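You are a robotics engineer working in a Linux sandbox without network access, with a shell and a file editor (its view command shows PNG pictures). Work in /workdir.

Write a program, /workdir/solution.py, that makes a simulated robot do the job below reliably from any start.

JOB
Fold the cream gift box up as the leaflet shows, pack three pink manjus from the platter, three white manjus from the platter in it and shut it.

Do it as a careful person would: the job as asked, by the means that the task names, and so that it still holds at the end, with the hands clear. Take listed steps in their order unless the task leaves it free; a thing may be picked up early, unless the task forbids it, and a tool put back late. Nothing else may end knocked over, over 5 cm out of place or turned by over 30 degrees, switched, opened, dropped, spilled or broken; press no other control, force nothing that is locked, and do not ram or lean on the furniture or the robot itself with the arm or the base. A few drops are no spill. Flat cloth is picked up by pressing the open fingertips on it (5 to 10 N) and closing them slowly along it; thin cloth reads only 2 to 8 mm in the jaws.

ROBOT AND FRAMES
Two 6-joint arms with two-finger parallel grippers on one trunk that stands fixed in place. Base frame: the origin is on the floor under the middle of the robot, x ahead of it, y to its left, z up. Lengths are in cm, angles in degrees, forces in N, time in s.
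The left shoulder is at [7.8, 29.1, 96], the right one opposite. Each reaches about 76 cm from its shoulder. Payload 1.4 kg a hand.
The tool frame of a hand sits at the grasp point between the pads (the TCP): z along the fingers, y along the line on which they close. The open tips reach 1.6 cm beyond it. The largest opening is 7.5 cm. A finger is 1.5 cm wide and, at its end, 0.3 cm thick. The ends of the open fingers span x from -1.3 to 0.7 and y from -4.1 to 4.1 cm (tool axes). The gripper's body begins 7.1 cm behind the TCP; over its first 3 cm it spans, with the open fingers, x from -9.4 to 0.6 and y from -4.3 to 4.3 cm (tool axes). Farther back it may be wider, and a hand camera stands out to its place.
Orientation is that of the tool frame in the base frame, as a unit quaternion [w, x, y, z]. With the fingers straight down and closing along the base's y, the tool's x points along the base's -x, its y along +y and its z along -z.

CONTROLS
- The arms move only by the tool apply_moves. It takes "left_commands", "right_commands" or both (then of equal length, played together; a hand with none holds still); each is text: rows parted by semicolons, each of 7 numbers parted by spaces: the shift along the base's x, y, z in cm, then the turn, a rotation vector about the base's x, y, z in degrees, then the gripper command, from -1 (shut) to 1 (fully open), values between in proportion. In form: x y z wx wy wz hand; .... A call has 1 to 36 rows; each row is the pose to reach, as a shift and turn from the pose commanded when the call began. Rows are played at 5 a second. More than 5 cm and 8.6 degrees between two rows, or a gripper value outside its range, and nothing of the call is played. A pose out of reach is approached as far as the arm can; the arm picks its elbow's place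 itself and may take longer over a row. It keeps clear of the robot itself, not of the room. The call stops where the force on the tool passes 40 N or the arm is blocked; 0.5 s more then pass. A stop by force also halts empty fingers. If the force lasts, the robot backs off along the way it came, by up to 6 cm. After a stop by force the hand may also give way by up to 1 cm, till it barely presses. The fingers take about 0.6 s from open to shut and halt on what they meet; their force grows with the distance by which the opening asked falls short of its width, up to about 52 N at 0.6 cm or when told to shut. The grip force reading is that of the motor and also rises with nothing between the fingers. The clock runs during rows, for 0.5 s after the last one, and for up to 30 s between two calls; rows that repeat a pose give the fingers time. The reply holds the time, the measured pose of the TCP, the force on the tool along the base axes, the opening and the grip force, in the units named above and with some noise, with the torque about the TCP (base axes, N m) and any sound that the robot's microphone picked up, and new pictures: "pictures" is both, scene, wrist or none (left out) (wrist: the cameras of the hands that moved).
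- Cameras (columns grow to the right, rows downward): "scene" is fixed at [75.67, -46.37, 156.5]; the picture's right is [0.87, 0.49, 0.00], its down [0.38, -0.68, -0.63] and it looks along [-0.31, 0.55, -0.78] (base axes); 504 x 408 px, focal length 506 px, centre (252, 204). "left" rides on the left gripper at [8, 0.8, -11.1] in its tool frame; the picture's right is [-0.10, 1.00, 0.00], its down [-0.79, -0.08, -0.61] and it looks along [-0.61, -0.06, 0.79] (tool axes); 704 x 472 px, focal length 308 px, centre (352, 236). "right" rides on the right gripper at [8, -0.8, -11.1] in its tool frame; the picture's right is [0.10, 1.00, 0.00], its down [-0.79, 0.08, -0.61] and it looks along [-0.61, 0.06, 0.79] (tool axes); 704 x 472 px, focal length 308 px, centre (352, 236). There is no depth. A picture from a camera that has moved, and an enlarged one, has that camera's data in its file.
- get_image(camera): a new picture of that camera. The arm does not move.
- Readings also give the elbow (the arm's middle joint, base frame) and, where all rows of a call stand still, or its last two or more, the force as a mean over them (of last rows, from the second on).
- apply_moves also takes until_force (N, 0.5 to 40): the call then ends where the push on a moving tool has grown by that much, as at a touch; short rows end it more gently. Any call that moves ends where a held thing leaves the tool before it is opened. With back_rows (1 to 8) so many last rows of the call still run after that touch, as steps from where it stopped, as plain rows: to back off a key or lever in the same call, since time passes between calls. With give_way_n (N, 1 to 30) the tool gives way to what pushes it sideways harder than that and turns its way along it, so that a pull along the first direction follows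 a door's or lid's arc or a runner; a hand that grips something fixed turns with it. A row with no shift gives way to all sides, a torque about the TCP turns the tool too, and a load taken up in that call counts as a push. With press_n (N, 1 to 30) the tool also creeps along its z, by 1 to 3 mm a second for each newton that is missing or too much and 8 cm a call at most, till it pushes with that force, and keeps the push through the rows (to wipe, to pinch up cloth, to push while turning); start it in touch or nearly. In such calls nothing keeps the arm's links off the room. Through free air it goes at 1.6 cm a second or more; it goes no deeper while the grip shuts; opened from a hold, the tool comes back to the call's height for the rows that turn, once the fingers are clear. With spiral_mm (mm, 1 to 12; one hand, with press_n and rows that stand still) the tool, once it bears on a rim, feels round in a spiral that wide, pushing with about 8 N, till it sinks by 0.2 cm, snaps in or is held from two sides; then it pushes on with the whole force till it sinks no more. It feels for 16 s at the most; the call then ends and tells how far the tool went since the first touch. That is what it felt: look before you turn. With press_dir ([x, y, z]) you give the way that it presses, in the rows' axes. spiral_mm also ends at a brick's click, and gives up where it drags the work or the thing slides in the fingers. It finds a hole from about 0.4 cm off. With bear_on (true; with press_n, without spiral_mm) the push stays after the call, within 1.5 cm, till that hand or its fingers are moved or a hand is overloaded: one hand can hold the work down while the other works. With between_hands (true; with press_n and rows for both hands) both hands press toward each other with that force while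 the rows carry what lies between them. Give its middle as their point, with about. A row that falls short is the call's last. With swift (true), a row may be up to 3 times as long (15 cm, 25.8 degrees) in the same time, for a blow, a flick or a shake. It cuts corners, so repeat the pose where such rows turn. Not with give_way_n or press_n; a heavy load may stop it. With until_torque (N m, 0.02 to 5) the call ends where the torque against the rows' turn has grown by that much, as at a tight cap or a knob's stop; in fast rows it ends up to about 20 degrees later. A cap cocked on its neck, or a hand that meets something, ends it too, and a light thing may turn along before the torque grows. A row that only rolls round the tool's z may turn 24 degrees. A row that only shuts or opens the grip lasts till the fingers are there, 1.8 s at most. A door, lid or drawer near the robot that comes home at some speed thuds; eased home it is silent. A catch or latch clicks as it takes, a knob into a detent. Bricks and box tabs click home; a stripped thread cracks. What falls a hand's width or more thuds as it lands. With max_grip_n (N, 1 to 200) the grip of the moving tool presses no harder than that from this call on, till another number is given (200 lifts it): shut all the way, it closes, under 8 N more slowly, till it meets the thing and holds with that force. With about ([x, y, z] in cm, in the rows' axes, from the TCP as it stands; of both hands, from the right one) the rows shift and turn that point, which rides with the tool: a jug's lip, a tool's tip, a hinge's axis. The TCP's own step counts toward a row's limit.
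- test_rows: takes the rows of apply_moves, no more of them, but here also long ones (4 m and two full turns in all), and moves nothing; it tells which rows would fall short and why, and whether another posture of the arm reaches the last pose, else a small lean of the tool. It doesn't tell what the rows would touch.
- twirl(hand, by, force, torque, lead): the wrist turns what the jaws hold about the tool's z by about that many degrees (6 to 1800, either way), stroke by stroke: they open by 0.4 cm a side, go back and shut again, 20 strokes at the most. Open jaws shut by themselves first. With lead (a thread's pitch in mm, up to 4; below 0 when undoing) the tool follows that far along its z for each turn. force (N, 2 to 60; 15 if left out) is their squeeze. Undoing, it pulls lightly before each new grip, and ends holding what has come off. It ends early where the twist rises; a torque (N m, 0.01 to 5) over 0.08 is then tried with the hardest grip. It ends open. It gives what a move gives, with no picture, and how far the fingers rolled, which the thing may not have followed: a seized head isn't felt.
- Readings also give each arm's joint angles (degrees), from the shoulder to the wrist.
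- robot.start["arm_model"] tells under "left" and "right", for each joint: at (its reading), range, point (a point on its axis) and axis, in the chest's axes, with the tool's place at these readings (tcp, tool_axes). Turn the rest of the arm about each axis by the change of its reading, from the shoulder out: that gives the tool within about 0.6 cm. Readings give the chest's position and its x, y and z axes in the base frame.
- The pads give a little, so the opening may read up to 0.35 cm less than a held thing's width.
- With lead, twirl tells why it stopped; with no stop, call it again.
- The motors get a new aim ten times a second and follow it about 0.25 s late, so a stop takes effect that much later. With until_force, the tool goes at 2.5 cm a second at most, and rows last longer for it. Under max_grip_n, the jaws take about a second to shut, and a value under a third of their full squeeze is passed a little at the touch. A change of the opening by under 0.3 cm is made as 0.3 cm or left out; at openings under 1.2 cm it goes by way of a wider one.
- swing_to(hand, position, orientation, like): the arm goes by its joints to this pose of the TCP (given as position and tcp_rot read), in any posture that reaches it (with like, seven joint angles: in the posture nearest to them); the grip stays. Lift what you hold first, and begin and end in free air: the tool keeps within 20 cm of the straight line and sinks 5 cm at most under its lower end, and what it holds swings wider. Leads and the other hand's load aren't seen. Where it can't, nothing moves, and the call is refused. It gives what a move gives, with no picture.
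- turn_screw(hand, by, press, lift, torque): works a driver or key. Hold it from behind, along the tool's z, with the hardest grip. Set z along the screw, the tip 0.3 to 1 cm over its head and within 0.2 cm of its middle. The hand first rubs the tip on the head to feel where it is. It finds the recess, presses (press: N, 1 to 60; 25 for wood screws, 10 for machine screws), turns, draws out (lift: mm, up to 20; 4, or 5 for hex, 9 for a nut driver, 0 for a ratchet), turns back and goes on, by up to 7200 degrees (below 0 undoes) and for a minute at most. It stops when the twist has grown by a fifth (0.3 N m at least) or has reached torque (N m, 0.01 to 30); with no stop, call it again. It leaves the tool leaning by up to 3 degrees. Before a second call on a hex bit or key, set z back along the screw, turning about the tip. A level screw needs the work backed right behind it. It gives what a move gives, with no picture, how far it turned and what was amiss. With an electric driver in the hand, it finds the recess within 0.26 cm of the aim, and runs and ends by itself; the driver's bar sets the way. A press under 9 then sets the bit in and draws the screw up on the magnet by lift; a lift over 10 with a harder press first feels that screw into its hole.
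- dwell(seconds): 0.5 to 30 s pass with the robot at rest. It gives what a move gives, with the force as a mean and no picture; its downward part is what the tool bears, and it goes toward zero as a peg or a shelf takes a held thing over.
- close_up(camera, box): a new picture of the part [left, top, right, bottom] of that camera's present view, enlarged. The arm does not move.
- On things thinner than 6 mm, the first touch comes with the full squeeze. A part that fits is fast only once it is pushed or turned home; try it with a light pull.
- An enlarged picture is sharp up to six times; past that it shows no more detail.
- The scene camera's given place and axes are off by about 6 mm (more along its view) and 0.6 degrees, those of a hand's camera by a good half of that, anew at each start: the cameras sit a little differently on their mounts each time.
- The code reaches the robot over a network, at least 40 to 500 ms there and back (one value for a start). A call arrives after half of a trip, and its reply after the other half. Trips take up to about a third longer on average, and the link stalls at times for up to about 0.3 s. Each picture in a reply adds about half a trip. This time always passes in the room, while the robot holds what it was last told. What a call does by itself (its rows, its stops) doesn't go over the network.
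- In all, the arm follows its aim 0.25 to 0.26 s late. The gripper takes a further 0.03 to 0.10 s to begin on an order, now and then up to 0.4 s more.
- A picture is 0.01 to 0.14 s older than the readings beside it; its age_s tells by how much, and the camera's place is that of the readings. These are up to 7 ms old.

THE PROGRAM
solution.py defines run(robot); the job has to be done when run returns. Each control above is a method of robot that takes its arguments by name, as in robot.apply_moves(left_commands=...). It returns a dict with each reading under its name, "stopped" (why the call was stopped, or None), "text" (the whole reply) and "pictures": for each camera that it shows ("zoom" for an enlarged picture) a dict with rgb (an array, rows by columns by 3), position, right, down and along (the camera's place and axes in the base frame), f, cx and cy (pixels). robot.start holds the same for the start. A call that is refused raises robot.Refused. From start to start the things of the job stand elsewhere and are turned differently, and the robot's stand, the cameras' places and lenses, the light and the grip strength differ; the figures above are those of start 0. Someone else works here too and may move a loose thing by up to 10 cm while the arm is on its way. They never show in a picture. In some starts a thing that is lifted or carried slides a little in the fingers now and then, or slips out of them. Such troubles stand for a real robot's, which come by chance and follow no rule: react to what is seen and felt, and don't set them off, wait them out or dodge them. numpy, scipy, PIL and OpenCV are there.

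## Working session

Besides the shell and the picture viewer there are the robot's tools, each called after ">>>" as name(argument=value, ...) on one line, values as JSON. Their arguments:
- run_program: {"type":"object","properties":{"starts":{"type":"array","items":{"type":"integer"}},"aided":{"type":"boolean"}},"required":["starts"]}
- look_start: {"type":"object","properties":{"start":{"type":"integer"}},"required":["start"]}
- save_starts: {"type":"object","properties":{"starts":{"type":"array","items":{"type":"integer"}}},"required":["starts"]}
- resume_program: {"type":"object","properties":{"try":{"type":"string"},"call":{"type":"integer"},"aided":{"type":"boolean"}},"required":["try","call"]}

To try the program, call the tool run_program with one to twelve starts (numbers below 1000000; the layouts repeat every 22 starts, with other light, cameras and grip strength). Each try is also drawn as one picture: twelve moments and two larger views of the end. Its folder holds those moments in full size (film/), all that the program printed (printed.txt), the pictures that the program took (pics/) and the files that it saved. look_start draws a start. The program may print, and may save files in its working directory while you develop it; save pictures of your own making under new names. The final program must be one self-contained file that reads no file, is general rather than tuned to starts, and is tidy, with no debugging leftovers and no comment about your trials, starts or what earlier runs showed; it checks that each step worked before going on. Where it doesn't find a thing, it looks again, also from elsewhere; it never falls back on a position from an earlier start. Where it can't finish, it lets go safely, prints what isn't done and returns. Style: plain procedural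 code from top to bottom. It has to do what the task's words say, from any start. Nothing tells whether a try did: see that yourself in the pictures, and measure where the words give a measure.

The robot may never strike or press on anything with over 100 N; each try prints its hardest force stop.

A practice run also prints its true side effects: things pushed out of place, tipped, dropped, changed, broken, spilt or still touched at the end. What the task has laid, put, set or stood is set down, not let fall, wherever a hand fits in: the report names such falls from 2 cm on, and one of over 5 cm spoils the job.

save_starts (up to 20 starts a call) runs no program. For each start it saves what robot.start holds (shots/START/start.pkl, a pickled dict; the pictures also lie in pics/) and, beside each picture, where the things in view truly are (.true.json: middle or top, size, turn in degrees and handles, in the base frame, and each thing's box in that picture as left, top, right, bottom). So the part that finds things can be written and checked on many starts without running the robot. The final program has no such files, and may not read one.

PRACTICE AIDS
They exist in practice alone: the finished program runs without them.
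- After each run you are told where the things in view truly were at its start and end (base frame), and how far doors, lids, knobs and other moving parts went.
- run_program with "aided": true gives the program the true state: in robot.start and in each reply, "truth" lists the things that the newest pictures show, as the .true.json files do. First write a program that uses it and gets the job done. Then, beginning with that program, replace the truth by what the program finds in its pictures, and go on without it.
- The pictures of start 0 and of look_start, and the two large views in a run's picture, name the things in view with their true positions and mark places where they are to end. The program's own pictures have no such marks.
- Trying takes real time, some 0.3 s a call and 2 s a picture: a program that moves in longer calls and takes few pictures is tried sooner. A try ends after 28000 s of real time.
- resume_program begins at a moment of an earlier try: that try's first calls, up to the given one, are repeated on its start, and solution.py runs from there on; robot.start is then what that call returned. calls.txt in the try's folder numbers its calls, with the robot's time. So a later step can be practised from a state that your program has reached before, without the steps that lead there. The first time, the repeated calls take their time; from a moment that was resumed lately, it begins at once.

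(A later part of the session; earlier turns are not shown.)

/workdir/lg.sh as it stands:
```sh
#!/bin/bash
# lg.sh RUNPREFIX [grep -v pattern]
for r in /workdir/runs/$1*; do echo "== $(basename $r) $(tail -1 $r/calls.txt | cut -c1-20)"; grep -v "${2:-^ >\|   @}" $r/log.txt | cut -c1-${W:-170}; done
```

View /workdir/runs/075_start0/film.png

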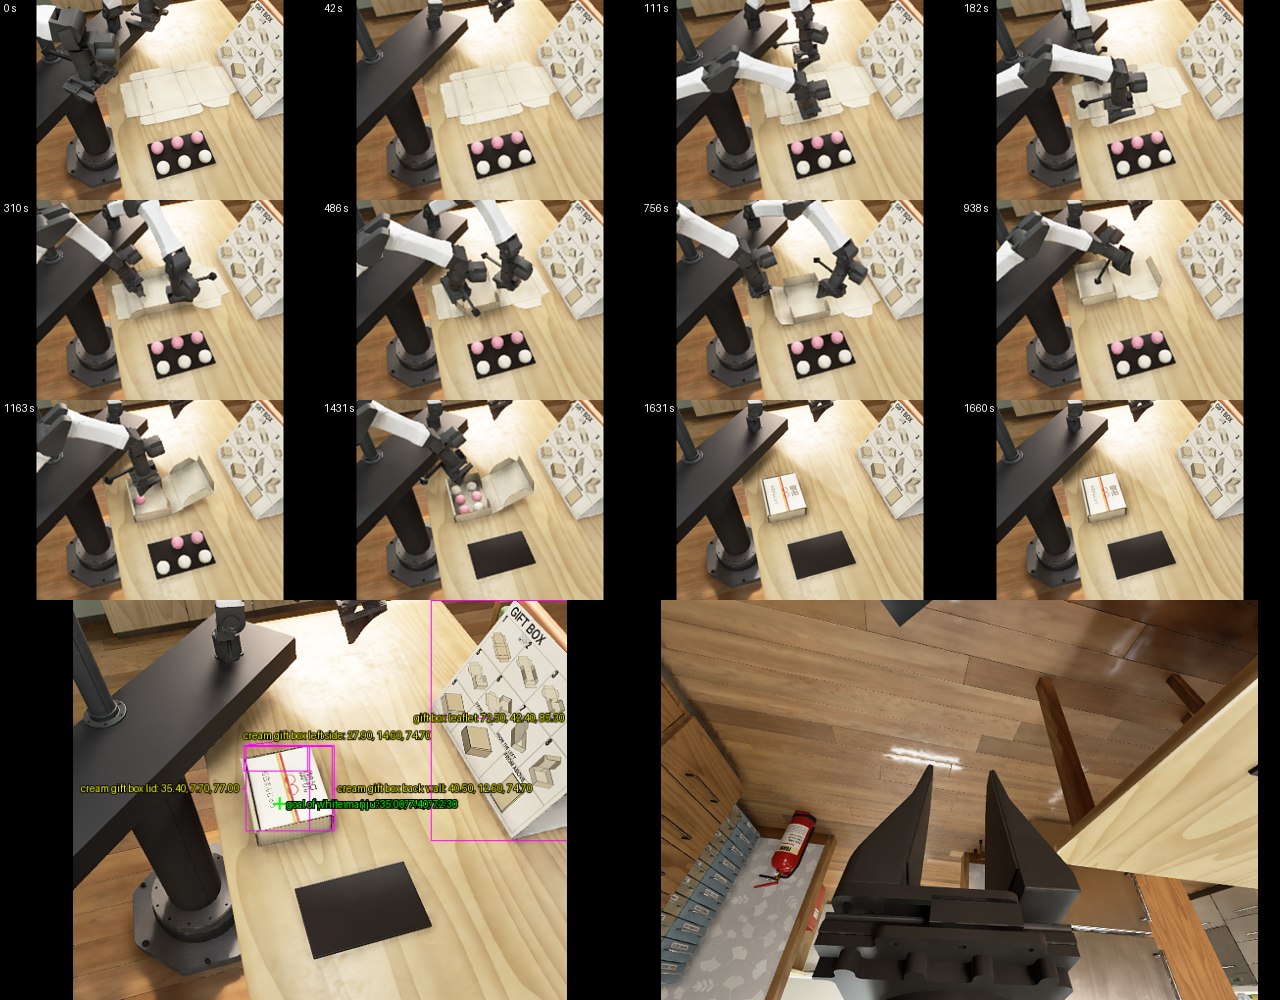

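```bash
cd /workdir && for k in 1 2 4; do echo "=== $k"; W=190 ./lg.sh 075_start$k '   @\|food' | sed -n '/> lift the front/,$p' | cut -c1-175; done
```

```text
=== 1
 > lift the front r c1.0 rs1.6 p[8. -16. 3.] z[-0.1 -0. ] l c0.9 fw0.7 p[-2. -7. 0.] z[0.1 -0.5] ap0.3
[190] up R [6.2 -14.5 5. ] e[-0.3 -0.3 -0.3] F[7. -0. -2.] g6.6 fw=32 wt=4 iw=2 box[ 0.5 -0.5]-0
 = [196] look u21.4 v39.0 -45 q0.92 e[-0. -0.1] -0 lfe100/89 fw12 wt0 iw3
 > raise the front r c0.7 lfe2.8 p[-2. -16. 6.] z[-0. 0.2] l c0.9 lbe0.6 p[-3. 2. 0.] z[0.1 -0.2] ap0.6
[203] over R [-2.8 -5.8 9. ] e[-0.3 -0.2 0.2] F[-1. -8. 0.] g6.6 fw=74 wt=8 iw=7 box[ 0.5 -0.5]-0
[205] pinch R [-2.6 -9.2 7.6] e[-0.1 -0.2 0. ] F[0. 3. 0.] g0.2 fw=70 wt=10 iw=10 box[ 0.5 -0.5]-0
[206] bent R [-2.4 -13.2 2.6] e[0.1 -0.2 -0.2] F[0. 3. 3.] g0.2 fw=4 iw=84 box[ 0.5 -0.5]-0
 = [214] look u21.4 v39.0 -45 q0.94 e[-0. -0.1] -0 lfe99/89 fw25 wt6 iw44
 > roll the front r c0.0 wt1.6 p[-4. -16. 8.] z[-0. 0.2] l c1.4 rbe1.7 p[-0. 6. 0.] z[0.2 -0.4] ap2.3
[221] raised R [-3.8 -9. 7.7] e[-0. -0.3 -0.4] F[0. -5. -0.] g3.8 fw=63 wt=6 iw=70 box[ 0.5 -0.5]-0
[226] roll 168 R [-3.8 -7.3 6.1] e[0. -0. -0.3] F[-0. 2. 1.] g4.7 fw=72 wt=8 iw=88 box[ 0.5 -0.5]-0
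[228] roll 187 R [-3.7 -6.5 5.5] e[0.1 0.1 0.3] F[-0. -4. 3.] g4.7 fw=78 iw=92 box[ 0.5 -0.5]-0
[230] roll 205 R [-3.8 -5.8 4. ] e[0. 0.4 -0.2] F[1. -4. 4.] g3.9 fw=91 wt=10 lfe=91 iw=104 box[ 0.5 -0.5]-0
[232] roll 220 R [-3.6 -6. 3.7] e[0.2 0.1 0.3] F[0. -1. 8.] g3.4 lfe=90 iw=111 box[ 0.5 -0.5]-0
   # 235 stopped in row 1 (right hand): the held thing left the tool; the commanded pose is now the measured one
[235] slip L [-0.2 5.4 0.5] e[-0.1 -0.2 0.6] F[-0. 1. -1.] g0.0 R [-4. -6.3 3.6] e[-0.1 -0.1 0. ] F[0. 1. 1.] g2.9 wt=11 iw=120 ls=84 box[ 0.5 -0.5]-0
[240] roll 245 R [-4. -6.2 2.2] e[-0.2 0.4 -0.2] F[1. -2. 13.] g2.4 wt=24 iw=126 ls=86 box[ 0.5 -0.2]-0
[241] pinch R [-4. -6.8 2. ] e[-0.2 0.4 -0.3] F[-1. 5. 3.] g0.8 wt=56 iw=123 ls=88 box[ 0.5 -0.2]-0
[242] tipped R [-3.9 -6.9 2.1] e[-0.1 0.3 -0.2] F[-3. -2. 4.] g0.9 wt=58 iw=120 box[ 0.6 -0.3]1
[243] down R [-3.9 -7.2 1.9] e[0.1 2.9 4.5] F[-3. -1. 19.] g0.9 wt=61 iw=119 box[ 0.6 -0.3]1
[244] down R [-3.9 -7.4 1.8] e[0.4 4.3 6.7] F[-2. -1. 26.] g0.9 wt=66 iw=114 box[ 0.6 -0.3]1
   # 245 heard: click, click
   # 245 stopped in row 7 (right hand): the arm was blocked; the commanded pose is now the measured one
Trying to lock the front wall: the move ended early: stopped in row 7 (right hand): the arm was blocked; the commanded pose is now the measured one
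   reset right [0.47 0.24 0.28]
   reset left [-0.06 -0.09 -0.5 ]
 = [255] look u21.4 v40.3 -43 q0.83 e[ 0. -0.1] -1 rs90 ls90 rfe86 lfe98/90 fw90 wt47 iw115
 > roll the front r c0.2 rs1.3 p[-4. -8. 5.] z[0. 0.] l c1.5 rbe1.3 p[0. 5. 0.] z[0.2 -0.4] ap2.2
[262] raised R [-4.3 -7.3 1.8] e[-0.5 -0.2 0. ] F[-1. 4. -1.] g1.2 fw=90 wt=78 iw=101 ls=89 box[ 0.5 -0.5]-1
[266] roll 245 R [-3.9 -6.4 2.5] e[-0.1 0.2 0.2] F[0. 6. -0.] g2.3  box[ 0.5 -0.5]-1
[267] pinch R [-3.8 -7.1 2.4] e[0. 0.1 0.1] F[0. 3. 5.] g0.9 iw=103 box[ 0.5 -0.5]-1
[268] tipped R [-4.1 -7.1 2.3] e[-0.3 0.2 0. ] F[-1. 4. 2.] g0.9  box[ 0.5 -0.5]-1
[269] down R [-4.1 -7.3 2.3] e[0. 2.8 5.2] F[-2. -1. 19.] g0.9  box[ 0.5 -0.5]-1
[270] down R [-4.1 -7.6 2.1] e[0.2 4.1 7.4] F[-3. -2. 26.] g0.9  box[ 0.5 -0.5]-1
   # 271 stopped in row 7 (right hand): the arm was blocked; the commanded pose is now the measured one
Trying to lock the front wall: the move ended early: stopped in row 7 (right hand): the arm was blocked; the commanded pose is now the measured one
   reset right [0.38 0.1  0.32]
 = [280] look u21.6 v40.4 -42 q0.84 e[ 0. -0.1] 0 lfe103/90 fw91 wt46 iw115
 > move the box l c0.0 base2.9 p[-10. 3. 7.] z[0. 0.] 
[286] moved L [-8.1 0.7 8.8] e[1.6 -1.3 5.4] F[-1. -0. -0.] g0.0 iw=101 box[ 0.5 -0.5]0
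 = [289] look u21.6 v40.4 -42 q0.84 e[ 0. -0.1] 0 lfe102/90 wt46/78
 > roll the front r c0.1 ls1.4 p[4. -8. 5.] z[0. 0.] l c1.7 rbe1.2 p[0. 5. 0.] z[0.2 -0.5] ap1.6
[296] raised R [3.1 -8.3 1.5] e[-0.7 -1.2 -0.3] F[-0. -2. -1.] g1.2 rfe=90 rs=89 box[ 0.5 -1.5]-1
[300] roll 245 R [3.9 -6.9 2.1] e[0.1 -0.2 -0.3] F[1. 4. -2.] g2.3 bw=2 box[ 0.6 -1.2]0
[301] pinch R [3.7 -7.5 1.7] e[-0.1 -0.2 -0.6] F[-0. 2. 2.] g0.9 iw=103 bw=-0 box[ 0.6 -0.8]0
[302] tipped R [3.6 -7.4 2.3] e[-0.2 -0.2 -0. ] F[2. -6. 4.] g0.9  box[ 0.3 -0.8]-2
[303] down R [3.6 -7.7 2.1] e[-0.4 2.1 5.1] F[1. -1. 18.] g0.9 fw=90 box[ 0.3 -0.8]-2
   # 304 stopped in row 7 (right hand): the arm was blocked; the commanded pose is now the measured one
Trying to lock the front wall: the move ended early: stopped in row 7 (right hand): the arm was blocked; the commanded pose is now the measured one
   reset right [-0.05 -0.13 -0.05]
 = [313] look u21.3 v39.7 -44 q0.84 e[ 0. -0.1] -0 lfe104/90 fw91 wt47 iw115
 > roll the front r c1.2 rs1.3 p[-4. -8. 5.] z[-0.1 0. ] l c1.0 lbe1.2 p[-0. 2. 0.] z[0.2 -0.5] ap1.9
[320] raised R [-4.1 -8.4 1.5] e[-0.3 -1.3 -0.2] F[-0. 3. -0.] g1.2 fw=90 iw=101 box[ 0.4 -1.6]1
[324] roll 245 R [-3.8 -6.7 2.3] e[0. -0. -0.1] F[1. 6. -3.] g2.3  box[ 0.4 -0.8]-0
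[325] pinch R [-3.7 -6.8 2.5] e[0.1 0.4 0.2] F[-0. 2. 5.] g0.9 iw=103 box[ 0.5 -0.1]-0
[326] tipped R [-3.8 -7. 2.6] e[0. 0.2 0.3] F[-1. 2. 3.] g0.9  box[ 0.7 -0.4]-0
[327] down R [-3.8 -7.2 2.5] e[0.4 2.9 5.3] F[-1. -1. 18.] g0.9  box[ 0.7 -0.4]-0
[328] down R [-3.8 -7.4 2.3] e[0.6 4.3 7.5] F[-2. -3. 26.] g0.9 fw=90 box[ 0.7 -0.4]-0
   # 329 stopped in row 7 (right hand): the arm was blocked; the commanded pose is now the measured one
Trying to lock the front wall: the move ended early: stopped in row 7 (right hand): the arm was blocked; the commanded pose is now the measured one
   reset right [0.55 0.2  0.3 ]
 = [338] look u21.5 v40.8 -43 q0.79 e[-0. -0.1] -1 lfe103/90 fw90 wt47/77 iw115
 > move the box l c0.0 base2.9 p[-10. 3. 7.] z[0. 0.] 
[344] moved L [-8.1 0.6 9.6] e[1.6 -0.8 6.2] F[-1. 1. -0.] g0.0 fw=90 iw=102 box[ 0.5 -0.5]-1
 = [347] look u21.5 v40.8 -43 q0.80 e[-0. -0.1] -1 lfe102/90 wt47/77
 > move the box l c0.1 manjus2.7 p[10. 3. 7.] z[0. 0.] 
   # 349 left hand out of reach, approached as far as the arm can: row 20 (row 20: joint 4 at its end (1 is at the shoulder); short by 2.2 cm and 6.0 degrees)
Trying to move the box: the move ended early: out of reach
 = [351] look u21.5 v40.8 -43 q0.79 e[ 0. -0.1] -1 lfe105/90
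 > move the box l c0.5 base2.9 p[-10. 3. 7.] z[0. 0.] 
[357] moved L [-9.8 1.7 10.3] e[-0.1 0.2 6.9] F[0. 1. -1.] g0.0  box[ 0.5 -0.4]-1
 = [360] look u21.5 v40.8 -43 q0.80 e[-0. -0.1] -1 lfe102/90
 > move the box l c0.1 base2.9 p[-10. 3. 7.] z[0. 0.] 
[366] moved L [-9.9 1.7 10.3] e[-0.2 0.2 6.9] F[1. 0. 0.] g0.0  box[ 0.5 -0.5]-1
 = [369] look u21.5 v40.8 -43 q0.81 e[-0. -0.1] -1 lfe102/90
 > move the box l c0.6 base2.9 p[-10. 3. 7.] z[0. 0.] 
[375] moved L [-9.6 1.7 10.4] e[0. 0.3 7. ] F[2. 1. 0.] g0.0  box[ 0.5 -0.5]-1
 = [378] look u21.5 v40.8 -43 q0.80 e[-0. -0.1] -1 lfe102/90
Stopped: could not move the box. Not done: fold the tray; fold the back wall, the wings and the flap; pack the pink manjus; pack the white manjus; shut the box.
== 075_start16 415 1071.5 s close_u
   calibrated 0.73 0.87 [0.92 0.97 0.94 0.99 0.94 0.99 0.98 0.96 0.96 0.94]
 = [45] look u20.5 v39.7 -60 q0.87 e[0. 0.] -0
 > fold the left side l c0.0 ls7.0 p[-13. -0. 3.] z[0.1 0. ] r c0.6 base6.8 p[6. -0. 0.] z[-0.1 0.4] ap2.2
[53] up L [-10.9 -0.2 2.8] e[0.2 -0.2 -0.3] F[-10. -0. -1.] g6.6 ls=29 box[0.6 0.5]-0
[56] over L [-5.5 -0.1 2.5] e[-0.2 -0.1 0.2] F[-5. -1. 9.] g3.9 lfe=-7 ls=138 lbe=-6 box[0.6 0.5]-0
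 = [62] look u20.5 v39.8 -60 q0.89 e[-0.1 0. ] -0 rs-0 ls80
 > move the box l c0.0 lbe1.5 p[-11. 3. 7.] z[0. 0.] 
[68] moved L [-13.2 -4.4 3.5] e[0.3 -0. 0.1] F[1. 2. -2.] g0.2 lfe=-1 ls=89 lbe=-1 box[-2.3 -4. ]14
 = [71] look u16.7 v36.2 -45 q0.86 e[-0.1 0. ] -1
 > fold the right side r c0.5 rs7.0 p[13. -6. 3.] z[-0.1 0. ] l c0.9 robot0.5 p[-6. -5. 0.] z[0.5 -0.1] ap0.6
[79] up R [11.2 -6.1 2.2] e[0. -0.1 -0.9] F[12. 1. -1.] g6.6 ls=82 rs=22 box[0.6 0.3]-1
[82] over R [5.2 -6.1 2.8] e[-0.2 -0.1 0.4] F[3. -1. 10.] g3.9 rfe=-8 rs=139 box[0.7 0.4]-1
 = [88] look u16.7 v36.2 -45 q0.76 e[-0. 0.1] -1 rs85
 > fold the left back ear l c0.0 bw2.6 p[-11. 11. 7.] z[0.1 0. ] r c0.6 rfe3.3 p[6. -10. 0.] z[-0. 0.3] ap2.4
[96] pinch L [-10.5 10.7 2.8] e[0.1 -0.3 -0.1] F[-1. 1. 2.] g0.2 ls=84 rfe=-3 lbe=0 box[0.6 0.3]0
[97] over L [-8.9 4.5 3. ] e[-0.1 0.5 -0. ] F[1. 1. -4.] g0.2 rs=84 lbe=153 box[0.6 0.3]0
[99] back L [-7.1 7.3 3.2] e[-0.4 0.2 -0.1] F[-3. -1. -0.] g0.2 lbe=93 box[0.6 0.3]0
 = [105] look u16.6 v36.2 -45 q0.77 e[-0.1 0. ] 0 ls81 lbe91
 > fold the right back ear l c1.7 rlw2.5 p[11. 13. 7.] z[-0.1 -0. ] r c0.6 ls1.4 p[-6. -5. 0.] z[-0.1 0.4] ap1.7
[113] pinch L [10.4 12.9 2.5] e[-0.1 0.3 -0.4] F[-3. -1. -0.] g0.2 ls=83 box[0.5 0.4]0
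[114] over L [8. 2.8 2.8] e[-0.2 0.2 -0.3] F[-3. 0. -1.] g0.2 rbe=153 box[0.5 0.4]0
[116] back L [5.2 7.3 3.1] e[0. 0.2 -0.3] F[3. 1. -2.] g0.2 rbe=93 box[0.5 0.4]0
 = [122] look u16.6 v36.3 -45 q0.74 e[-0. 0.1] 0 rbe76/91
 > fold the right back ear l c0.9 base2.7 p[6. 9. 7.] z[0. -0.] r c1.2 lfe1.7 p[0. -11. 0.] z[0.2 0.3] ap1.0
[130] pinch L [5.7 8.6 3. ] e[-0.1 0.1 -0.4] F[0. 1. 1.] g0.2 rbe=76 box[0.6 0.4]0
[131] over L [9. 2.6 2.7] e[-0.3 -0.1 -0.3] F[-1. 0. -0.] g0.2 rs=83 rbe=162 box[0.6 0.4]0
[133] back L [5.7 6.3 3.4] e[-0.1 0. -0. ] F[1. -1. -2.] g0.2 fw=1 bw=-1 rbe=102 box[0.6 0.4]0
 = [139] look u16.6 v36.3 -45 q0.80 e[-0.1 0.1] -0 rbe96
 > fold the right front ear r c3.0 fw2.6 p[11. -13. 7.] z[-0.1 0. ] l c0.4 rbe3.7 p[-0. 11. 0.] z[0. 0.] ap5.7
[147] pinch R [10.4 -12.8 2.5] e[-0. -0.2 -0.4] F[1. -0. 2.] g0.2 rfe=0 bw=-0 lbe=91 rbe=97 box[0.6 0.4]-0
[148] over R [4.8 -5.7 3.2] e[-0.6 0.3 -0.2] F[-0. -0. -1.] g0.2 rfe=104 box[0.6 0.4]-0
[150] back R [5.3 -9.7 3.1] e[-0.4 -0. -0.2] F[-1. 2. -1.] g0.2 rfe=63 box[0.6 0.4]-0
 = [156] look u16.6 v36.3 -45 q0.77 e[-0.1 0.1] -0 rfe63
 > fold the right front ear r c1.4 base2.7 p[8. -9. 7.] z[-0.2 -0. ] l c0.4 lbe1.8 p[-6. 11. 0.] z[0. 0.] ap5.2
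[164] pinch R [6.9 -8.3 3. ] e[-0.3 0.7 -0.2] F[0. 3. 2.] g0.2 fw=0 rfe=75 rs=81 box[0.6 0.2]-1
[165] over R [8.4 -4.1 2.8] e[-0.2 0.1 -0.3] F[-1. 1. -0.] g0.2 rfe=148 box[0.5 0.1]-1
[167] back R [6.3 -7.4 3.1] e[-0.5 -0. -0.2] F[1. 5. -2.] g0.2 rfe=88 rs=82 box[0.5 0.1]-1
 = [173] look u16.5 v36.1 -46 q0.80 e[-0.1 0.1] 0 rfe89
 > move the box l c0.0 base2.9 p[10. 3. 7.] z[0. 0.] 
[179] moved L [15.7 6. 3.1] e[-0.2 -0.2 -0.3] F[-5. -1. 1.] g0.2 rs=89 box[6.2 3.5]1
 = [182] look u22.0 v39.2 -45 q0.78 e[-0. -0.] 0 ls82
 > fold the left front ear l c0.3 robot1.3 p[-11. -10. 7.] z[0.1 -0.1] r c0.8 rs1.3 p[5. 0. 0.] z[-0.2 0.4] ap1.2
[190] pinch L [-10.4 -11. 2.7] e[0.1 -0. -0.2] F[-1. 1. 2.] g0.2 rs=84 box[0.7 0.3]0
[191] over L [-8.5 -4. 3. ] e[0.2 0.2 -0.1] F[0. 0. -4.] g0.2 lfe=149 box[0.6 0.3]0
[193] back L [-6.5 -7.2 3.2] e[0.3 0.1 -0.1] F[2. -1. 0.] g0.2 lfe=90 ls=84 box[0.6 0.3]0
 = [199] look u22.0 v39.2 -45 q0.77 e[-0.1 0.1] -0 lfe90
 > lift the front r c1.0 rs1.6 p[8. -16. 3.] z[-0.1 -0. ] l c0.9 fw0.7 p[-2. -6. 0.] z[0.1 -0.5] ap0.6
[207] up R [6.2 -14.7 4.9] e[-0.3 -0.6 -0.4] F[6. -5. -1.] g6.6 fw=30 wt=4 iw=2 lfe=89 box[0.6 0.2]-0
 = [213] look u22.0 v39.2 -45 q0.77 e[-0.1 -0. ] 0 fw11 wt1
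 > raise the front r c0.4 rfe3.5 p[0. -16. 5.] z[0. 0.2] l c1.1 rbe1.3 p[0. 2. 0.] z[0.1 -0.2] ap0.8
[220] over R [0. -5.8 9. ] e[0. -0.1 0.2] F[1. -6. 1.] g6.5 fw=74 wt=8 iw=6 box[0.6 0.3]0
[222] pinch R [-0.1 -9.4 7.4] e[-0.1 -0.4 -0.2] F[0. 1. -0.] g0.2 fw=68 wt=12 iw=12 box[0.6 0.3]0
[223] bent R [0.1 -13.2 2.6] e[0.1 -0.1 -0.2] F[-1. 4. 4.] g0.2 fw=6 iw=82 box[0.6 0.3]0
 = [231] look u22.0 v39.2 -45 q0.78 e[-0.1 -0. ] -0 fw27 wt6 iw42
 > roll the front r c0.0 wt1.6 p[-4. -16. 8.] z[-0. 0.2] l c1.3 lbe1.4 p[-0. 4. 0.] z[0.2 -0.5] ap1.7
[238] raised R [-3.8 -8.8 7.8] e[-0. -0.1 -0.4] F[-1. -4. 1.] g3.8 fw=64 wt=6 iw=69 box[0.6 0.3]-0
[243] roll 168 R [-3.7 -7.5 5.9] e[0.1 -0.2 -0.4] F[1. -2. 2.] g4.7 fw=70 wt=9 iw=92 box[0.6 0.3]-0
[245] roll 187 R [-3.9 -6.7 5.3] e[-0.1 -0.1 0.1] F[-0. -4. 3.] g4.7 fw=79 iw=93 box[0.6 0.3]-0
[249] roll 205 R [-3.8 -5.9 4.1] e[0. 0.3 -0.1] F[-1. -3. 4.] g3.9 fw=89 iw=106 box[0.6 0.3]-0
[250] roll 220 R [-3.7 -6.2 3.6] e[0.1 -0. 0.2] F[-1. -4. 5.] g3.2 iw=118 lfe=90 box[0.6 0.3]-0
   # 252 stopped in row 1 (right hand): the held thing left the tool; the commanded pose is now the measured one
[252] slip L [-0.1 3.6 0.9] e[0. -0.5 0.9] F[1. 1. 0.] g0.0 R [-3.9 -6.2 3.6] e[-0.3 0. 0.1] F[0. 1. -0.] g2.8 fw=90 wt=10 iw=121 box[0.7 0.3]-0
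   # 253 stopped in row 5 (right hand): the held thing left the tool; the commanded pose is now the measured one
[253] slip L [0.1 3.7 0.8] e[0.2 0.2 -0.1] F[0. 1. -0.] g0.0 R [-3.9 -6.2 3.8] e[-0.1 0.1 0.5] F[-0. 0. 0.] g2.5 wt=13 iw=123 ls=85 box[0.6 0.4]-0
[254] pinch R [-3.9 -6.9 3.6] e[-0.1 0.4 1.3] F[0. 1. 6.] g1.0 wt=45 iw=125 ls=87 box[0.6 0.4]-0
[255] tipped R [-3.9 -6.8 4. ] e[-0.1 0.4 1.7] F[-1. 1. 4.] g1.0 wt=48 iw=122 box[0.6 0.4]-0
[256] down R [-3.7 -7. 3.6] e[0.3 3.2 6.3] F[2. -1. 17.] g1.0 wt=50 rfe=90 box[0.6 0.4]-0
[257] down R [-3.8 -7.1 3.5] e[0.3 4.8 8.5] F[1. -2. 24.] g1.0 wt=52 iw=121 box[0.6 0.4]-0
[258] down R [-3.8 -7.5 2.9] e[0.4 5.9 9.8] F[1. -1. 30.] g1.0 wt=54 iw=120 box[0.6 0.4]-0
   # 259 stopped in row 6 (right hand): the arm was blocked; the commanded pose is now the measured one
Trying to lock the front wall: the move ended early: stopped in row 6 (right hand): the arm was blocked; the commanded pose is now the measured one
   reset right [0.48 0.22 0.25]
   reset left [-0.08 -0.16 -0.51]
 = [269] look u21.9 v39.4 -44 q0.58 e[-0.1 -0. ] -1 lfe112/85 fw52 wt50 iw117/74
 = [271] look u21.9 v39.4 -44 q0.57 e[-0.1 -0. ] -1 rfe97 lfe15/85 fw16 wt9 iw90/74
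 = [273] look u21.9 v39.4 -44 q0.75 e[-0.1 -0. ] -1 lfe110/85 fw57 wt11 iw96/74
 > roll the front r c0.2 wt1.6 p[-4. -11. 9.] z[0. 0.2] l c1.3 lbe1.5 p[-0. 4. 0.] z[0.2 -0.5] ap1.8
[280] raised R [-4.2 -7.7 5.2] e[-0.4 -0.2 0.5] F[-0. -3. 4.] g4.3 fw=71 wt=36 iw=75 lfe=105 ls=85 box[0.6 0.3]-1
[285] roll 220 R [-4. -6.2 4.6] e[-0.2 -0.1 1.2] F[0. -5. 18.] g3.3 fw=86 wt=32 iw=79 lfe=120 ls=92 box[0.6 0.3]-1
[290] roll 234 R [-4.2 -6. 4.6] e[-0.4 0.3 1.8] F[1. -2. 21.] g3.1 fw=90 wt=14 iw=96 box[0.6 0.3]-1
[295] roll 245 R [-4.2 -6.1 4.5] e[-0.4 0.5 2.2] F[1. -5. 20.] g2.8 wt=3 iw=108 lfe=116 box[0.6 0.3]-1
[296] pinch R [-4.2 -6.3 4.7] e[-0.4 1. 2.4] F[1. -3. 10.] g2.3 wt=-4 iw=117 lfe=112 box[0.6 0.3]-1
[297] pinch R [-4.4 -6.4 4.8] e[-0.6 0.9 2.5] F[1. -2. 3.] g2.1 iw=120 lfe=109 box[0.6 0.3]-1
[298] pinch R [-4.3 -6.4 4.9] e[-0.5 0.8 2.6] F[0. -2. 2.] g2.2 wt=4 iw=114 lfe=107 box[0.6 0.3]-1
[299] pinch R [-4.5 -6.5 5. ] e[-0.7 0.8 2.7] F[0. -5. 1.] g1.8 wt=-3 iw=122 lfe=106 box[0.6 0.3]-1
Trying to lock the front wall: the inner wall does not close
 = [307] look u21.9 v39.4 -44 q0.78 e[-0.1 -0. ] -1 lfe101/89 fw54 wt9 iw81/74
 > roll the front r c0.4 wt1.6 p[4. -11. 10.] z[0. 0.2] l c1.3 rbe1.1 p[0. 4. 0.] z[0.2 -0.5] ap1.6
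[314] raised R [3.5 -8.3 5.4] e[-0.3 -0.6 -0.3] F[-1. -3. 2.] g4.8 fw=65 wt=23 iw=87 ls=83 rfe=87 box[0.7 0.3]-1
[315] roll 205 R [3.5 -6. 4.4] e[-0.3 0.2 0.2] F[-0. -4. 6.] g3.8 fw=86 iw=88 rfe=89 box[0.7 0.3]-1
< truncated lines 172-246 >
... [-4.1 -6.6 4.7] e[-0.3 -0.5 1.3] F[-0. -5. 20.] g3.2 lfe=88 wt=31 fw=83 ls=83 box[0.6 0.6]-0
[282] roll 234 R [-4.2 -6.2 4.6] e[-0.4 0.2 1.8] F[1. -6. 21.] g3.0 lfe=95 iw=74 fw=91 box[0.6 0.6]-0
[287] roll 245 R [-4.1 -6.4 4.7] e[-0.3 0.3 2.4] F[1. -1. 21.] g2.4 wt=30 iw=80 box[0.6 0.6]-0
[288] pinch R [-3.9 -7. 4.9] e[-0.1 0.3 2.6] F[-0. -0. 14.] g1.0 lfe=91 wt=26 iw=111 ls=84 box[0.6 0.6]-0
[289] tipped R [-3.9 -7. 5.2] e[-0.1 0.3 2.9] F[-0. -4. 8.] g1.0 wt=30 iw=109 box[0.6 0.6]-0
[290] down R [-4.1 -7.2 5. ] e[-0.2 3.5 7.7] F[5. -0. 19.] g1.0 lfe=90 wt=33 fw=89 box[0.6 0.6]-0
[291] down R [-4.2 -7.5 4.7] e[-0.2 5.1 9.7] F[6. -1. 26.] g1.0 wt=36 box[0.6 0.7]-0
[292] down R [-4.2 -7.8 4.2] e[-0.1 6.6 11. ] F[6. -0. 30.] g1.0 wt=38 box[0.6 0.7]-0
[293] down R [-4.3 -7.8 4.1] e[-0.2 8.1 12.4] F[6. -1. 34.] g1.0 wt=40 box[0.6 0.7]-0
[294] tipped R [-3.9 -7.2 5.3] e[-0.1 0.1 2.4] F[-1. -5. 4.] g0.8 wt=38 iw=112 ls=86 box[0.6 0.7]-0
[295] down R [-4.1 -7.3 5.1] e[-0.3 3.3 7.2] F[2. -1. 17.] g0.8 iw=115 box[0.6 0.7]-0
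[296] down R [-4.1 -7.4 4.8] e[-0.3 5. 9.4] F[4. -1. 25.] g0.8  box[0.6 0.7]-0
[297] down R [-4.1 -7.7 4.3] e[-0.3 6.4 10.7] F[2. -2. 31.] g0.8 wt=39 box[0.6 0.7]-0
[298] down R [-4.2 -7.8 4.1] e[-0.3 7.9 12.1] F[3. 1. 34.] g0.8  box[0.6 0.7]-0
[299] tipped R [-4. -7.1 5.5] e[-0.2 0.1 2.1] F[-1. -4. 3.] g0.8 wt=42 iw=109 box[0.6 0.7]-0
[300] down R [-4. -7.2 5. ] e[-0.3 3.2 6.9] F[1. 1. 19.] g0.8  box[0.6 0.7]-0
[301] down R [-4.1 -7.5 4.8] e[-0.3 4.8 9.1] F[1. -0. 26.] g0.9 wt=43 iw=108 box[0.6 0.7]-0
[302] down R [-4.1 -7.8 4.2] e[-0.4 6.2 10.5] F[1. -1. 30.] g0.9 wt=48 iw=102 box[0.6 0.7]-0
   # 303 stopped in row 6 (right hand): the arm was blocked; the commanded pose is now the measured one
Trying to lock the front wall: the move ended early: stopped in row 6 (right hand): the arm was blocked; the commanded pose is now the measured one
   reset right [0.37 0.05 0.34]
 = [312] look u21.3 v40.1 -44 q0.81 e[ 0. -0.] 0 lfe84 fw57 wt10 iw93/74
 > move the box l c0.0 base2.9 p[-11. 3. 7.] z[0. 0.] 
[318] moved L [-7.5 1. 9.1] e[2.4 -1.1 5.7] F[-2. -0. -1.] g0.0 lfe=86 wt=31 iw=74 fw=52 ls=83 box[0.6 0.6]0
 = [321] look u21.3 v40.1 -44 q0.79 e[ 0. -0.] 0 lfe81/86 iw93/74
 > roll the front r c0.4 wt1.6 p[4. -11. 9.] z[0. 0.1] l c1.5 rbe1.6 p[0. 6. 0.] z[0.2 -0.4] ap2.0
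[328] raised R [3.5 -7.9 5.4] e[-0.3 -0.4 0.3] F[1. -6. 2.] g4.5 wt=32 iw=79 fw=66 rfe=98 rs=84 box[0.6 0.8]0
[333] roll 220 R [3.4 -6.5 4.6] e[-0.4 -0.3 1.1] F[-3. -4. 20.] g3.4 fw=81 ls=91 rfe=113 box[0.6 0.8]0
[338] roll 234 R [3.5 -6.3 4.7] e[-0.3 0.1 1.9] F[-4. -1. 21.] g2.9 wt=32 fw=86 ls=83 rfe=89 box[0.6 0.8]0
[343] roll 245 R [3.5 -6.3 4.7] e[-0.3 0.3 2.4] F[-2. -5. 21.] g2.4 fw=90 rfe=91 box[0.6 0.8]0
[344] pinch R [3.5 -6.8 4.9] e[-0.3 0.5 2.6] F[-1. -0. 12.] g1.1 wt=23 iw=110 fw=91 box[0.6 0.8]0
Trying to lock the front wall: the right hand is held up
   # 346 stopped in row 4 (right hand): the held thing left the tool; the commanded pose is now the measured one
While withdrawing: what was held has left the fingers
   reset right [ 0.25 -0.23  0.32]
 = [353] look u21.4 v40.3 -43 q0.81 e[0.1 0.1] -1 lfe78/87 fw57 wt10 iw94/75
 > roll the front r c0.6 wt1.6 p[-4. -11. 9.] z[-0. 0.1] l c1.6 rbe1.5 p[0. 6. 0.] z[0.2 -0.4] ap3.8
[360] raised R [-4.1 -8.1 5.4] e[-0.3 -0.6 0.3] F[-0. -5. 3.] g4.5 lfe=100 wt=32 iw=79 fw=66 box[0.6 0.7]-1
[365] roll 220 R [-4.1 -6.5 4.7] e[-0.3 -0.3 1.2] F[-1. -5. 19.] g3.3 lfe=118 fw=82 ls=91 box[0.5 0.8]-1
[370] roll 234 R [-4. -6.1 4.7] e[-0.2 0.3 1.9] F[-1. -1. 20.] g2.7 lfe=93 wt=31 iw=75 fw=91 ls=83 box[0.5 0.8]-1
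[375] roll 245 R [-4.2 -6.2 4.7] e[-0.4 0.4 2.3] F[0. -2. 20.] g2.4 lfe=94 iw=78 box[0.6 0.9]-1
[376] pinch R [-4.2 -6.8 4.9] e[-0.4 0.4 2.6] F[0. -1. 12.] g1.1 lfe=91 wt=23 iw=110 ls=84 box[0.6 0.9]-1
Trying to lock the front wall: the right hand is held up
 = [385] look u21.4 v40.5 -44 q0.81 e[0.1 0. ] -0 lfe78/86 fw57 wt9 iw94/75
 > move the box l c0.0 base2.9 p[-11. 3. 7.] z[0. 0.] 
[391] moved L [-8. 0.1 9.8] e[1.9 -1.6 6.4] F[-1. -1. -1.] g0.0 lfe=86 wt=31 iw=75 fw=52 ls=83 box[0.6 0.7]-0
 = [394] look u21.4 v40.5 -44 q0.80 e[0.1 0. ] -0 lfe78/86 iw92/75
 > move the box l c0.3 base2.9 p[-11. 3. 7.] z[0. 0.] 
[400] moved L [-8.1 0.1 9.6] e[1.9 -1.6 6.3] F[-1. -0. -1.] g0.0  box[0.6 0.7]-0
 = [403] look u21.4 v40.5 -44 q0.81 e[0.1 0. ] -0 lfe78/86 iw92/75
 > move the box l c0.1 base2.9 p[10. 3. 7.] z[0. 0.] 
   # 405 left hand out of reach, approached as far as the arm can: row 19 (row 19: joint 4 at its end (1 is at the shoulder); short by 1.1 cm and 3.0 degrees)
Trying to move the box: the move ended early: out of reach
 = [407] look u21.4 v40.5 -44 q0.81 e[0.1 0. ] -0 lfe78/86 iw93/75
 > move the box l c0.1 base2.9 p[10. 3. 7.] z[0. 0.] 
   # 409 left hand out of reach, approached as far as the arm can: row 20 (row 20: joint 4 at its end (1 is at the shoulder); short by 1.1 cm and 3.0 degrees)
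Trying to move the box: the move ended early: out of reach
 = [411] look u21.4 v40.5 -44 q0.81 e[0.1 0.1] -0 lfe78/86
 > move the box l c0.4 base2.9 p[10. -0. 7.] z[0. 0.] 
[417] moved L [11.1 -2.7 9.4] e[0.1 -0.9 6. ] F[-1. -0. -2.] g0.0 rfe=88 box[0.6 0.7]-0
 = [420] look u21.4 v40.5 -44 q0.81 e[0.1 0.1] -0 lfe78/86
Stopped: could not move the box. Not done: fold the tray; fold the back wall, the wings and the flap; pack the pink manjus; pack the white manjus; shut the box.
== 075_start20 120 290.1 s close_up
   calibrated 0.53 0.9 [0.98 1.   0.94 0.97 0.97 1.   0.97 0.9  0.99 0.94]
 = [45] look u4.1 v44.4 -33 q0.90 e[0. 0.] -0
 > fold the left side l c0.5 robot1.2 p[-13. 6. 3.] z[0.1 0. ] r c3.1 table2.5 p[6. 5. 0.] z[-0.4 0.7] ap1.8
   # 51 stopped in row 14 (right hand): the arm was blocked; the commanded pose is now the measured one
Trying to raise a side: the move ended early: stopped in row 14 (right hand): the arm was blocked; the commanded pose is now the measured one
   reset right [ 0.64 -0.03  0.33]
 = [58] look u4.1 v44.4 -33 q0.90 e[0. 0.] -0 rs-0 ls-0
 > fold the right side l c2.3 rs6.1 p[13. -2. 3.] z[-0.1 -0.1] r c0.6 robot0.2 p[-3. -5. 0.] z[-0.1 0.4] ap0.7
Trying to raise a side: the left hand is held up
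 = [76] look u4.2 v44.3 -33 q0.90 e[-0.1 0.1] -0 rs-0 ls-0
 > fold the left side l c0.8 robot1.2 p[-13. 6. 3.] z[0.1 0. ] r c2.0 rs2.2 p[6. 2. 0.] z[-0.2 0.6] ap1.0
   # 83 stopped in row 11 (right hand): the arm was blocked (hand on something outside); the commanded pose is now the measured one
Trying to raise a side: the move ended early: stopped in row 11 (right hand): the arm was blocked (hand on something outside); the commanded pose is now the measured one
   reset left [-0.31 -0.32 -0.5 ]
   reset right [ 0.62 -0.1   0.28]
 = [94] look u4.1 v43.5 -33 q0.90 e[0. 0.] 0 rs-0 ls1
 > fold the right side l c2.0 rs7.0 p[13. -2. 3.] z[-0.1 -0. ] r c1.3 robot-0.0 p[-6. -5. 0.] z[-0.1 0.6] ap0.7
   # 100 right hand out of reach, approached as far as the arm can: row 13 (row 13: the arm would meet the robot's body; short by 0.7 cm and 1.0 degrees)
   # 101 right hand out of reach, approached as far as the arm can: row 1 (row 1: the arm would meet the robot's body; short by 1.8 cm and 3.0 degrees)
Trying to raise a side: the move ended early: out of reach
 = [106] look u4.0 v43.7 -34 q0.90 e[-0. 0.1] -0 rs-0 ls1
 > fold the left side l c0.6 robot0.8 p[-13. 6. 3.] z[0.1 -0. ] r c2.7 robot2.4 p[6. 5. 0.] z[-0. 0.7] ap2.9
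   # 112 stopped in row 15 (right hand): the arm was blocked (hand on something outside); the commanded pose is now the measured one
Trying to raise a side: the move ended early: stopped in row 15 (right hand): the arm was blocked (hand on something outside); the commanded pose is now the measured one
   reset right [0.31 0.07 0.02]
 = [119] look u3.9 v43.2 -34 q0.90 e[0. 0.1] 0 rs-0 ls1
=== 4
 > lift the front r c1.0 rs1.6 p[8. -15. 3.] z[-0.1 0. ] l c0.9 fw0.7 p[-2. -6. 0.] z[0.1 -0.5] ap1.3
[190] up R [6.2 -14.5 5. ] e[-0.4 -0.3 -0.3] F[7. -5. -2.] g6.6 iw=2 wt=4 fw=31 lfe=88 box[0.2 0.5]0
 = [196] look u21.2 v38.9 -44 q0.92 e[0.1 0. ] 0 fw10 wt-0 iw4
 > raise the front r c0.1 rfe3.1 p[-0. -16. 5.] z[-0. 0.2] l c2.1 lbe1.5 p[-0. 4. 0.] z[0.2 -0.5] ap3.3
[203] over R [-0.1 -5.6 9. ] e[-0.1 -0. 0.2] F[0. -5. 2.] g6.5 iw=6 wt=7 fw=76 box[0.3 0.5]0
[205] pinch R [-0.1 -9.4 7.3] e[-0.1 -0.4 -0.2] F[-0. -0. 0.] g0.2 iw=11 wt=11 fw=68 box[0.3 0.5]0
[206] bent R [0.1 -12.8 2.9] e[0.1 -0.1 -0.6] F[-2. 2. 2.] g0.2 iw=86 fw=10 box[0.3 0.5]0
 = [214] look u21.2 v38.9 -44 q0.90 e[0.1 0. ] 0 fw28 wt4
 > roll the front r c0.0 wt1.6 p[-4. -15. 8.] z[0. 0.2] l c0.4 lbe0.6 p[-6. 2. 0.] z[0.1 -0.2] ap0.6
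[221] raised R [-4. -8.9 7.6] e[-0.2 -0.3 -0.3] F[-1. -5. 1.] g3.9 iw=70 wt=5 fw=66 box[0.2 0.5]0
[225] roll 168 R [-3.9 -7.4 6. ] e[-0.1 -0.1 -0.3] F[-1. -4. 3.] g4.8 iw=89 wt=9 fw=71 box[0.2 0.5]0
[226] roll 187 R [-3.9 -6.8 5.4] e[-0.1 -0.2 0.2] F[1. -5. 3.] g4.8 iw=94 fw=76 box[0.2 0.5]0
[227] roll 205 R [-3.8 -6.1 4.5] e[-0. 0.1 0.3] F[-1. -3. 5.] g3.9 iw=101 fw=85 lfe=92 ls=84 box[0.2 0.5]0
[228] roll 220 R [-3.8 -6. 3.7] e[0. 0.1 0.3] F[-1. -4. 6.] g3.2 iw=114 wt=10 fw=90 rfe=91 lfe=91 box[0.2 0.5]0
   # 230 stopped in row 1 (right hand): the held thing left the tool; the commanded pose is now the measured one
[230] slip L [-6.4 1.7 0.4] e[-0.2 -0.2 0.2] F[0. 0. -0.] g0.0 R [-4. -6.2 3.8] e[-0.4 -0.1 0.2] F[1. -0. 1.] g2.9 iw=120 wt=11 rfe=90 lfe=90 box[0.1 0.4]0
   # 233 stopped in row 2 (right hand): the held thing left the tool; the commanded pose is now the measured one
[233] slip L [-6.4 1.6 0.5] e[-0.3 -0.3 0.3] F[1. -0. -1.] g0.0 R [-4.1 -6.5 2.8] e[-0.1 -0.1 -0.6] F[1. 1. -0.] g2.3 iw=127 wt=23 ls=86 box[-0.   0.4]0
[234] pinch R [-3.9 -7.1 2.3] e[-0.1 0.2 0. ] F[-1. 2. 6.] g0.8 iw=123 wt=56 ls=88 box[0.1 0.6]0
[235] tipped R [-4. -7. 2.6] e[-0.2 0.2 0.3] F[-3. -4. 6.] g0.9 iw=120 wt=59 box[0.1 0.6]0
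[236] down R [-4. -7.1 2.2] e[-0.1 3.4 4.7] F[-3. 1. 20.] g0.9 iw=119 wt=60 box[0.1 0.6]0
[237] down R [-4. -7.4 1.9] e[0. 5. 6.6] F[-3. -1. 27.] g0.9 iw=118 wt=62 box[0.1 0.6]0
   # 238 stopped in row 7 (right hand): the arm was blocked; the commanded pose is now the measured one
Trying to lock the front wall: the move ended early: stopped in row 7 (right hand): the arm was blocked; the commanded pose is now the measured one
   reset right [0.36 0.04 0.27]
   reset left [ 0.08 -0.42 -0.54]
 = [248] look u21.4 v39.1 -42 q0.82 e[0. 0.] 0 rfe92 lfe90/86 fw57 wt11 iw99
 > roll the front r c0.4 wt1.6 p[-4. -10. 9.] z[-0. 0.2] l c0.6 lbe0.6 p[-6. 2. 0.] z[0.1 -0.2] ap0.5
[255] raised R [-4. -7.7 5.2] e[-0.2 -0.2 0.6] F[-0. -3. 4.] g4.2 iw=74 wt=39 fw=68 rfe=106 lfe=106 ls=85 box[0.2 0.5]0
[260] roll 220 R [-3.9 -6.8 4.6] e[-0.1 -0.7 1.2] F[1. -3. 21.] g3.3 iw=75 fw=79 rfe=116 lfe=116 ls=91 box[0.2 0.5]0
[265] roll 234 R [-3.9 -6. 4.8] e[-0.1 0.3 2. ] F[1. -1. 22.] g2.8 wt=38 fw=91 rfe=94 lfe=94 ls=84 box[0.2 0.5]0
[270] roll 245 R [-3.9 -6.2 4.7] e[-0.1 0.4 2.4] F[2. -2. 21.] g2.3  box[0.2 0.5]0
[271] pinch R [-4. -6.9 4.9] e[-0.2 0.4 2.6] F[1. -2. 12.] g1.0 iw=106 wt=30 rfe=92 lfe=92 ls=84 box[0.2 0.5]0
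[272] tipped R [-3.9 -6.9 5.3] e[-0.1 0.4 3. ] F[1. -5. 9.] g1.0 iw=104 wt=34 box[0.2 0.5]0
[273] down R [-3.9 -7. 5. ] e[0.1 3.4 7.5] F[5. -3. 19.] g1.0 wt=37 fw=90 rfe=91 lfe=91 box[0.2 0.5]0
[274] down R [-4. -7.3 4.7] e[0.2 4.9 9.5] F[7. -1. 26.] g1.0 wt=40 fw=89 rfe=89 lfe=89 ls=86 box[0.2 0.5]0
[275] down R [-4. -7.5 4.2] e[0.4 6.4 10.8] F[8. 1. 29.] g1.0 wt=43 box[0.2 0.5]0
[276] down R [-4.1 -7.6 4. ] e[0.4 7.7 12.1] F[6. -2. 34.] g1.0 iw=101 wt=46 box[0.2 0.5]0
[277] tipped R [-3.8 -7. 5.4] e[-0. 0.2 2.5] F[3. 1. 4.] g0.8 iw=105 box[0.2 0.5]0
[278] down R [-3.9 -7.1 5. ] e[0.1 3.2 7. ] F[4. 0. 19.] g0.8 iw=108 ls=86 box[0.2 0.5]0
[279] down R [-3.9 -7.3 4.8] e[0.2 4.8 9.2] F[4. -1. 26.] g0.8  box[0.2 0.5]0
[280] down R [-4. -7.6 4.1] e[0.1 6. 10.4] F[4. -1. 29.] g0.8 wt=48 box[0.2 0.5]0
[281] down R [-4. -7.6 4. ] e[0.3 7.4 11.9] F[4. 1. 34.] g0.8 wt=51 box[0.2 0.5]0
[282] tipped R [-3.9 -7.1 5.5] e[-0.1 0.2 2.1] F[1. -3. 2.] g0.8 iw=95 wt=55 box[0.2 0.5]0
[283] down R [-3.9 -7.1 5. ] e[0. 3. 6.8] F[2. -1. 19.] g0.8  box[0.2 0.5]0
[284] down R [-3.9 -7.4 4.7] e[0.1 4.5 8.8] F[2. -1. 26.] g0.8 wt=58 box[0.2 0.5]0
[285] down R [-4. -7.6 4.1] e[0.1 5.9 10.3] F[2. -3. 30.] g0.9 iw=90 wt=63 box[0.2 0.5]-1
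[286] down R [-4. -7.6 4. ] e[0.1 7.2 11.7] F[3. 2. 34.] g0.8 iw=86 wt=68 ls=87 box[0.2 0.5]-1
Trying to lock the front wall: the tabs do not click
   # 288 stopped in row 3 (right hand): the held thing left the tool; the commanded pose is now the measured one
While withdrawing: what was held has left the fingers
   reset right [0.39 0.04 0.33]
 = [295] look u21.3 v39.1 -43 q0.83 e[0. 0.] -0 lfe90/86 fw57 wt11 iw98
 > move the box l c0.0 base2.9 p[-11. 3. 7.] z[0. 0.] 
[301] moved L [-8.8 2.5 7.2] e[1. -0.7 3.9] F[-2. -0. 0.] g0.0 iw=72 wt=39 fw=52 lfe=86 ls=83 box[0.2 0.5]-0
 = [304] look u21.3 v39.1 -43 q0.83 e[0.1 0. ] -0 lfe87 iw101
 > roll the front r c0.6 wt1.6 p[-4. -11. 9.] z[-0. 0.2] l c0.4 lbe0.6 p[-6. 2. 0.] z[0.1 -0.2] ap0.6
[311] raised R [-4. -7.7 5.2] e[-0.2 -0.3 0.7] F[1. -3. 5.] g4.2 iw=73 fw=68 rfe=104 lfe=106 ls=85 box[0.2 0.8]-0
[316] roll 220 R [-4. -6.6 4.6] e[-0.2 -0.4 1.2] F[1. -5. 19.] g3.3 iw=74 fw=78 rfe=117 lfe=119 ls=92 box[0.2 0.9]-0
[321] roll 234 R [-4.1 -6.3 4.7] e[-0.3 0. 1.9] F[1. -5. 22.] g3.0 iw=83 wt=29 fw=82 rfe=88 lfe=121 box[0.2 0.9]-0
[326] roll 245 R [-4. -6.2 4.7] e[-0.2 0.4 2.3] F[1. -5. 22.] g2.7 iw=91 wt=20 fw=86 box[0.2 0.9]-0
Trying to lock the front wall: the right hand is held up
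 = [334] look u21.3 v39.6 -43 q0.71 e[0.1 0. ] 0 lfe84/88 fw51 wt37 iw116
 > roll the front r c0.2 wt1.6 p[4. -10. 6.] z[0. 0.] l c1.4 rbe1.2 p[-0. 4. 0.] z[0.2 -0.5] ap0.8
[341] raised R [3.6 -8.1 5.1] e[-0.2 -0.2 2.7] F[-2. -2. 10.] g2.7 iw=79 wt=39 fw=67 rfe=107 ls=90 box[0.2 0.5]0
[346] roll 245 R [3.6 -7.6 4.9] e[-0.2 -1. 2.5] F[-3. -6. 22.] g2.5 fw=72 rfe=108 ls=92 box[0.2 0.5]0
Trying to lock the front wall: the right hand is held up
   # 352 left hand out of reach, approached as far as the arm can: row 7 (row 7: joint 4 at its end (1 is at the shoulder); short by 1.1 cm and 0.0 degrees)
   # 353 left hand out of reach, approached as far as the arm can: row 1 (row 1: joint 4 at its end (1 is at the shoulder); short by 0.6 cm and 0.0 degrees)
 = [355] look u21.3 v39.7 -43 q0.70 e[ 0.1 -0. ] -0 lfe81/86 fw53 wt38 iw116
 > roll the front r c0.2 wt1.6 p[-4. -10. 6.] z[0. 0.] l c1.6 rbe1.5 p[0. 6. 0.] z[0.2 -0.5] ap4.3
[362] raised R [-4.4 -8.1 5.1] e[-0.6 -0.2 2.7] F[1. -2. 9.] g2.7 fw=68 lfe=105 ls=90 box[0.3 0.5]-0
[367] roll 245 R [-4.1 -7.6 4.8] e[-0.3 -1. 2.5] F[1. -6. 21.] g2.5 fw=72 lfe=109 ls=92 box[0.3 0.5]-0
Trying to lock the front wall: the right hand is held up
 = [375] look u21.3 v39.6 -43 q0.82 e[0.1 0. ] -0 lfe78/88 fw55 wt10 iw98
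Stopped: could not lock the front wall. Not done: fold the tray; fold the back wall, the wings and the flap; pack the pink manjus; pack the white manjus; shut the box.
```

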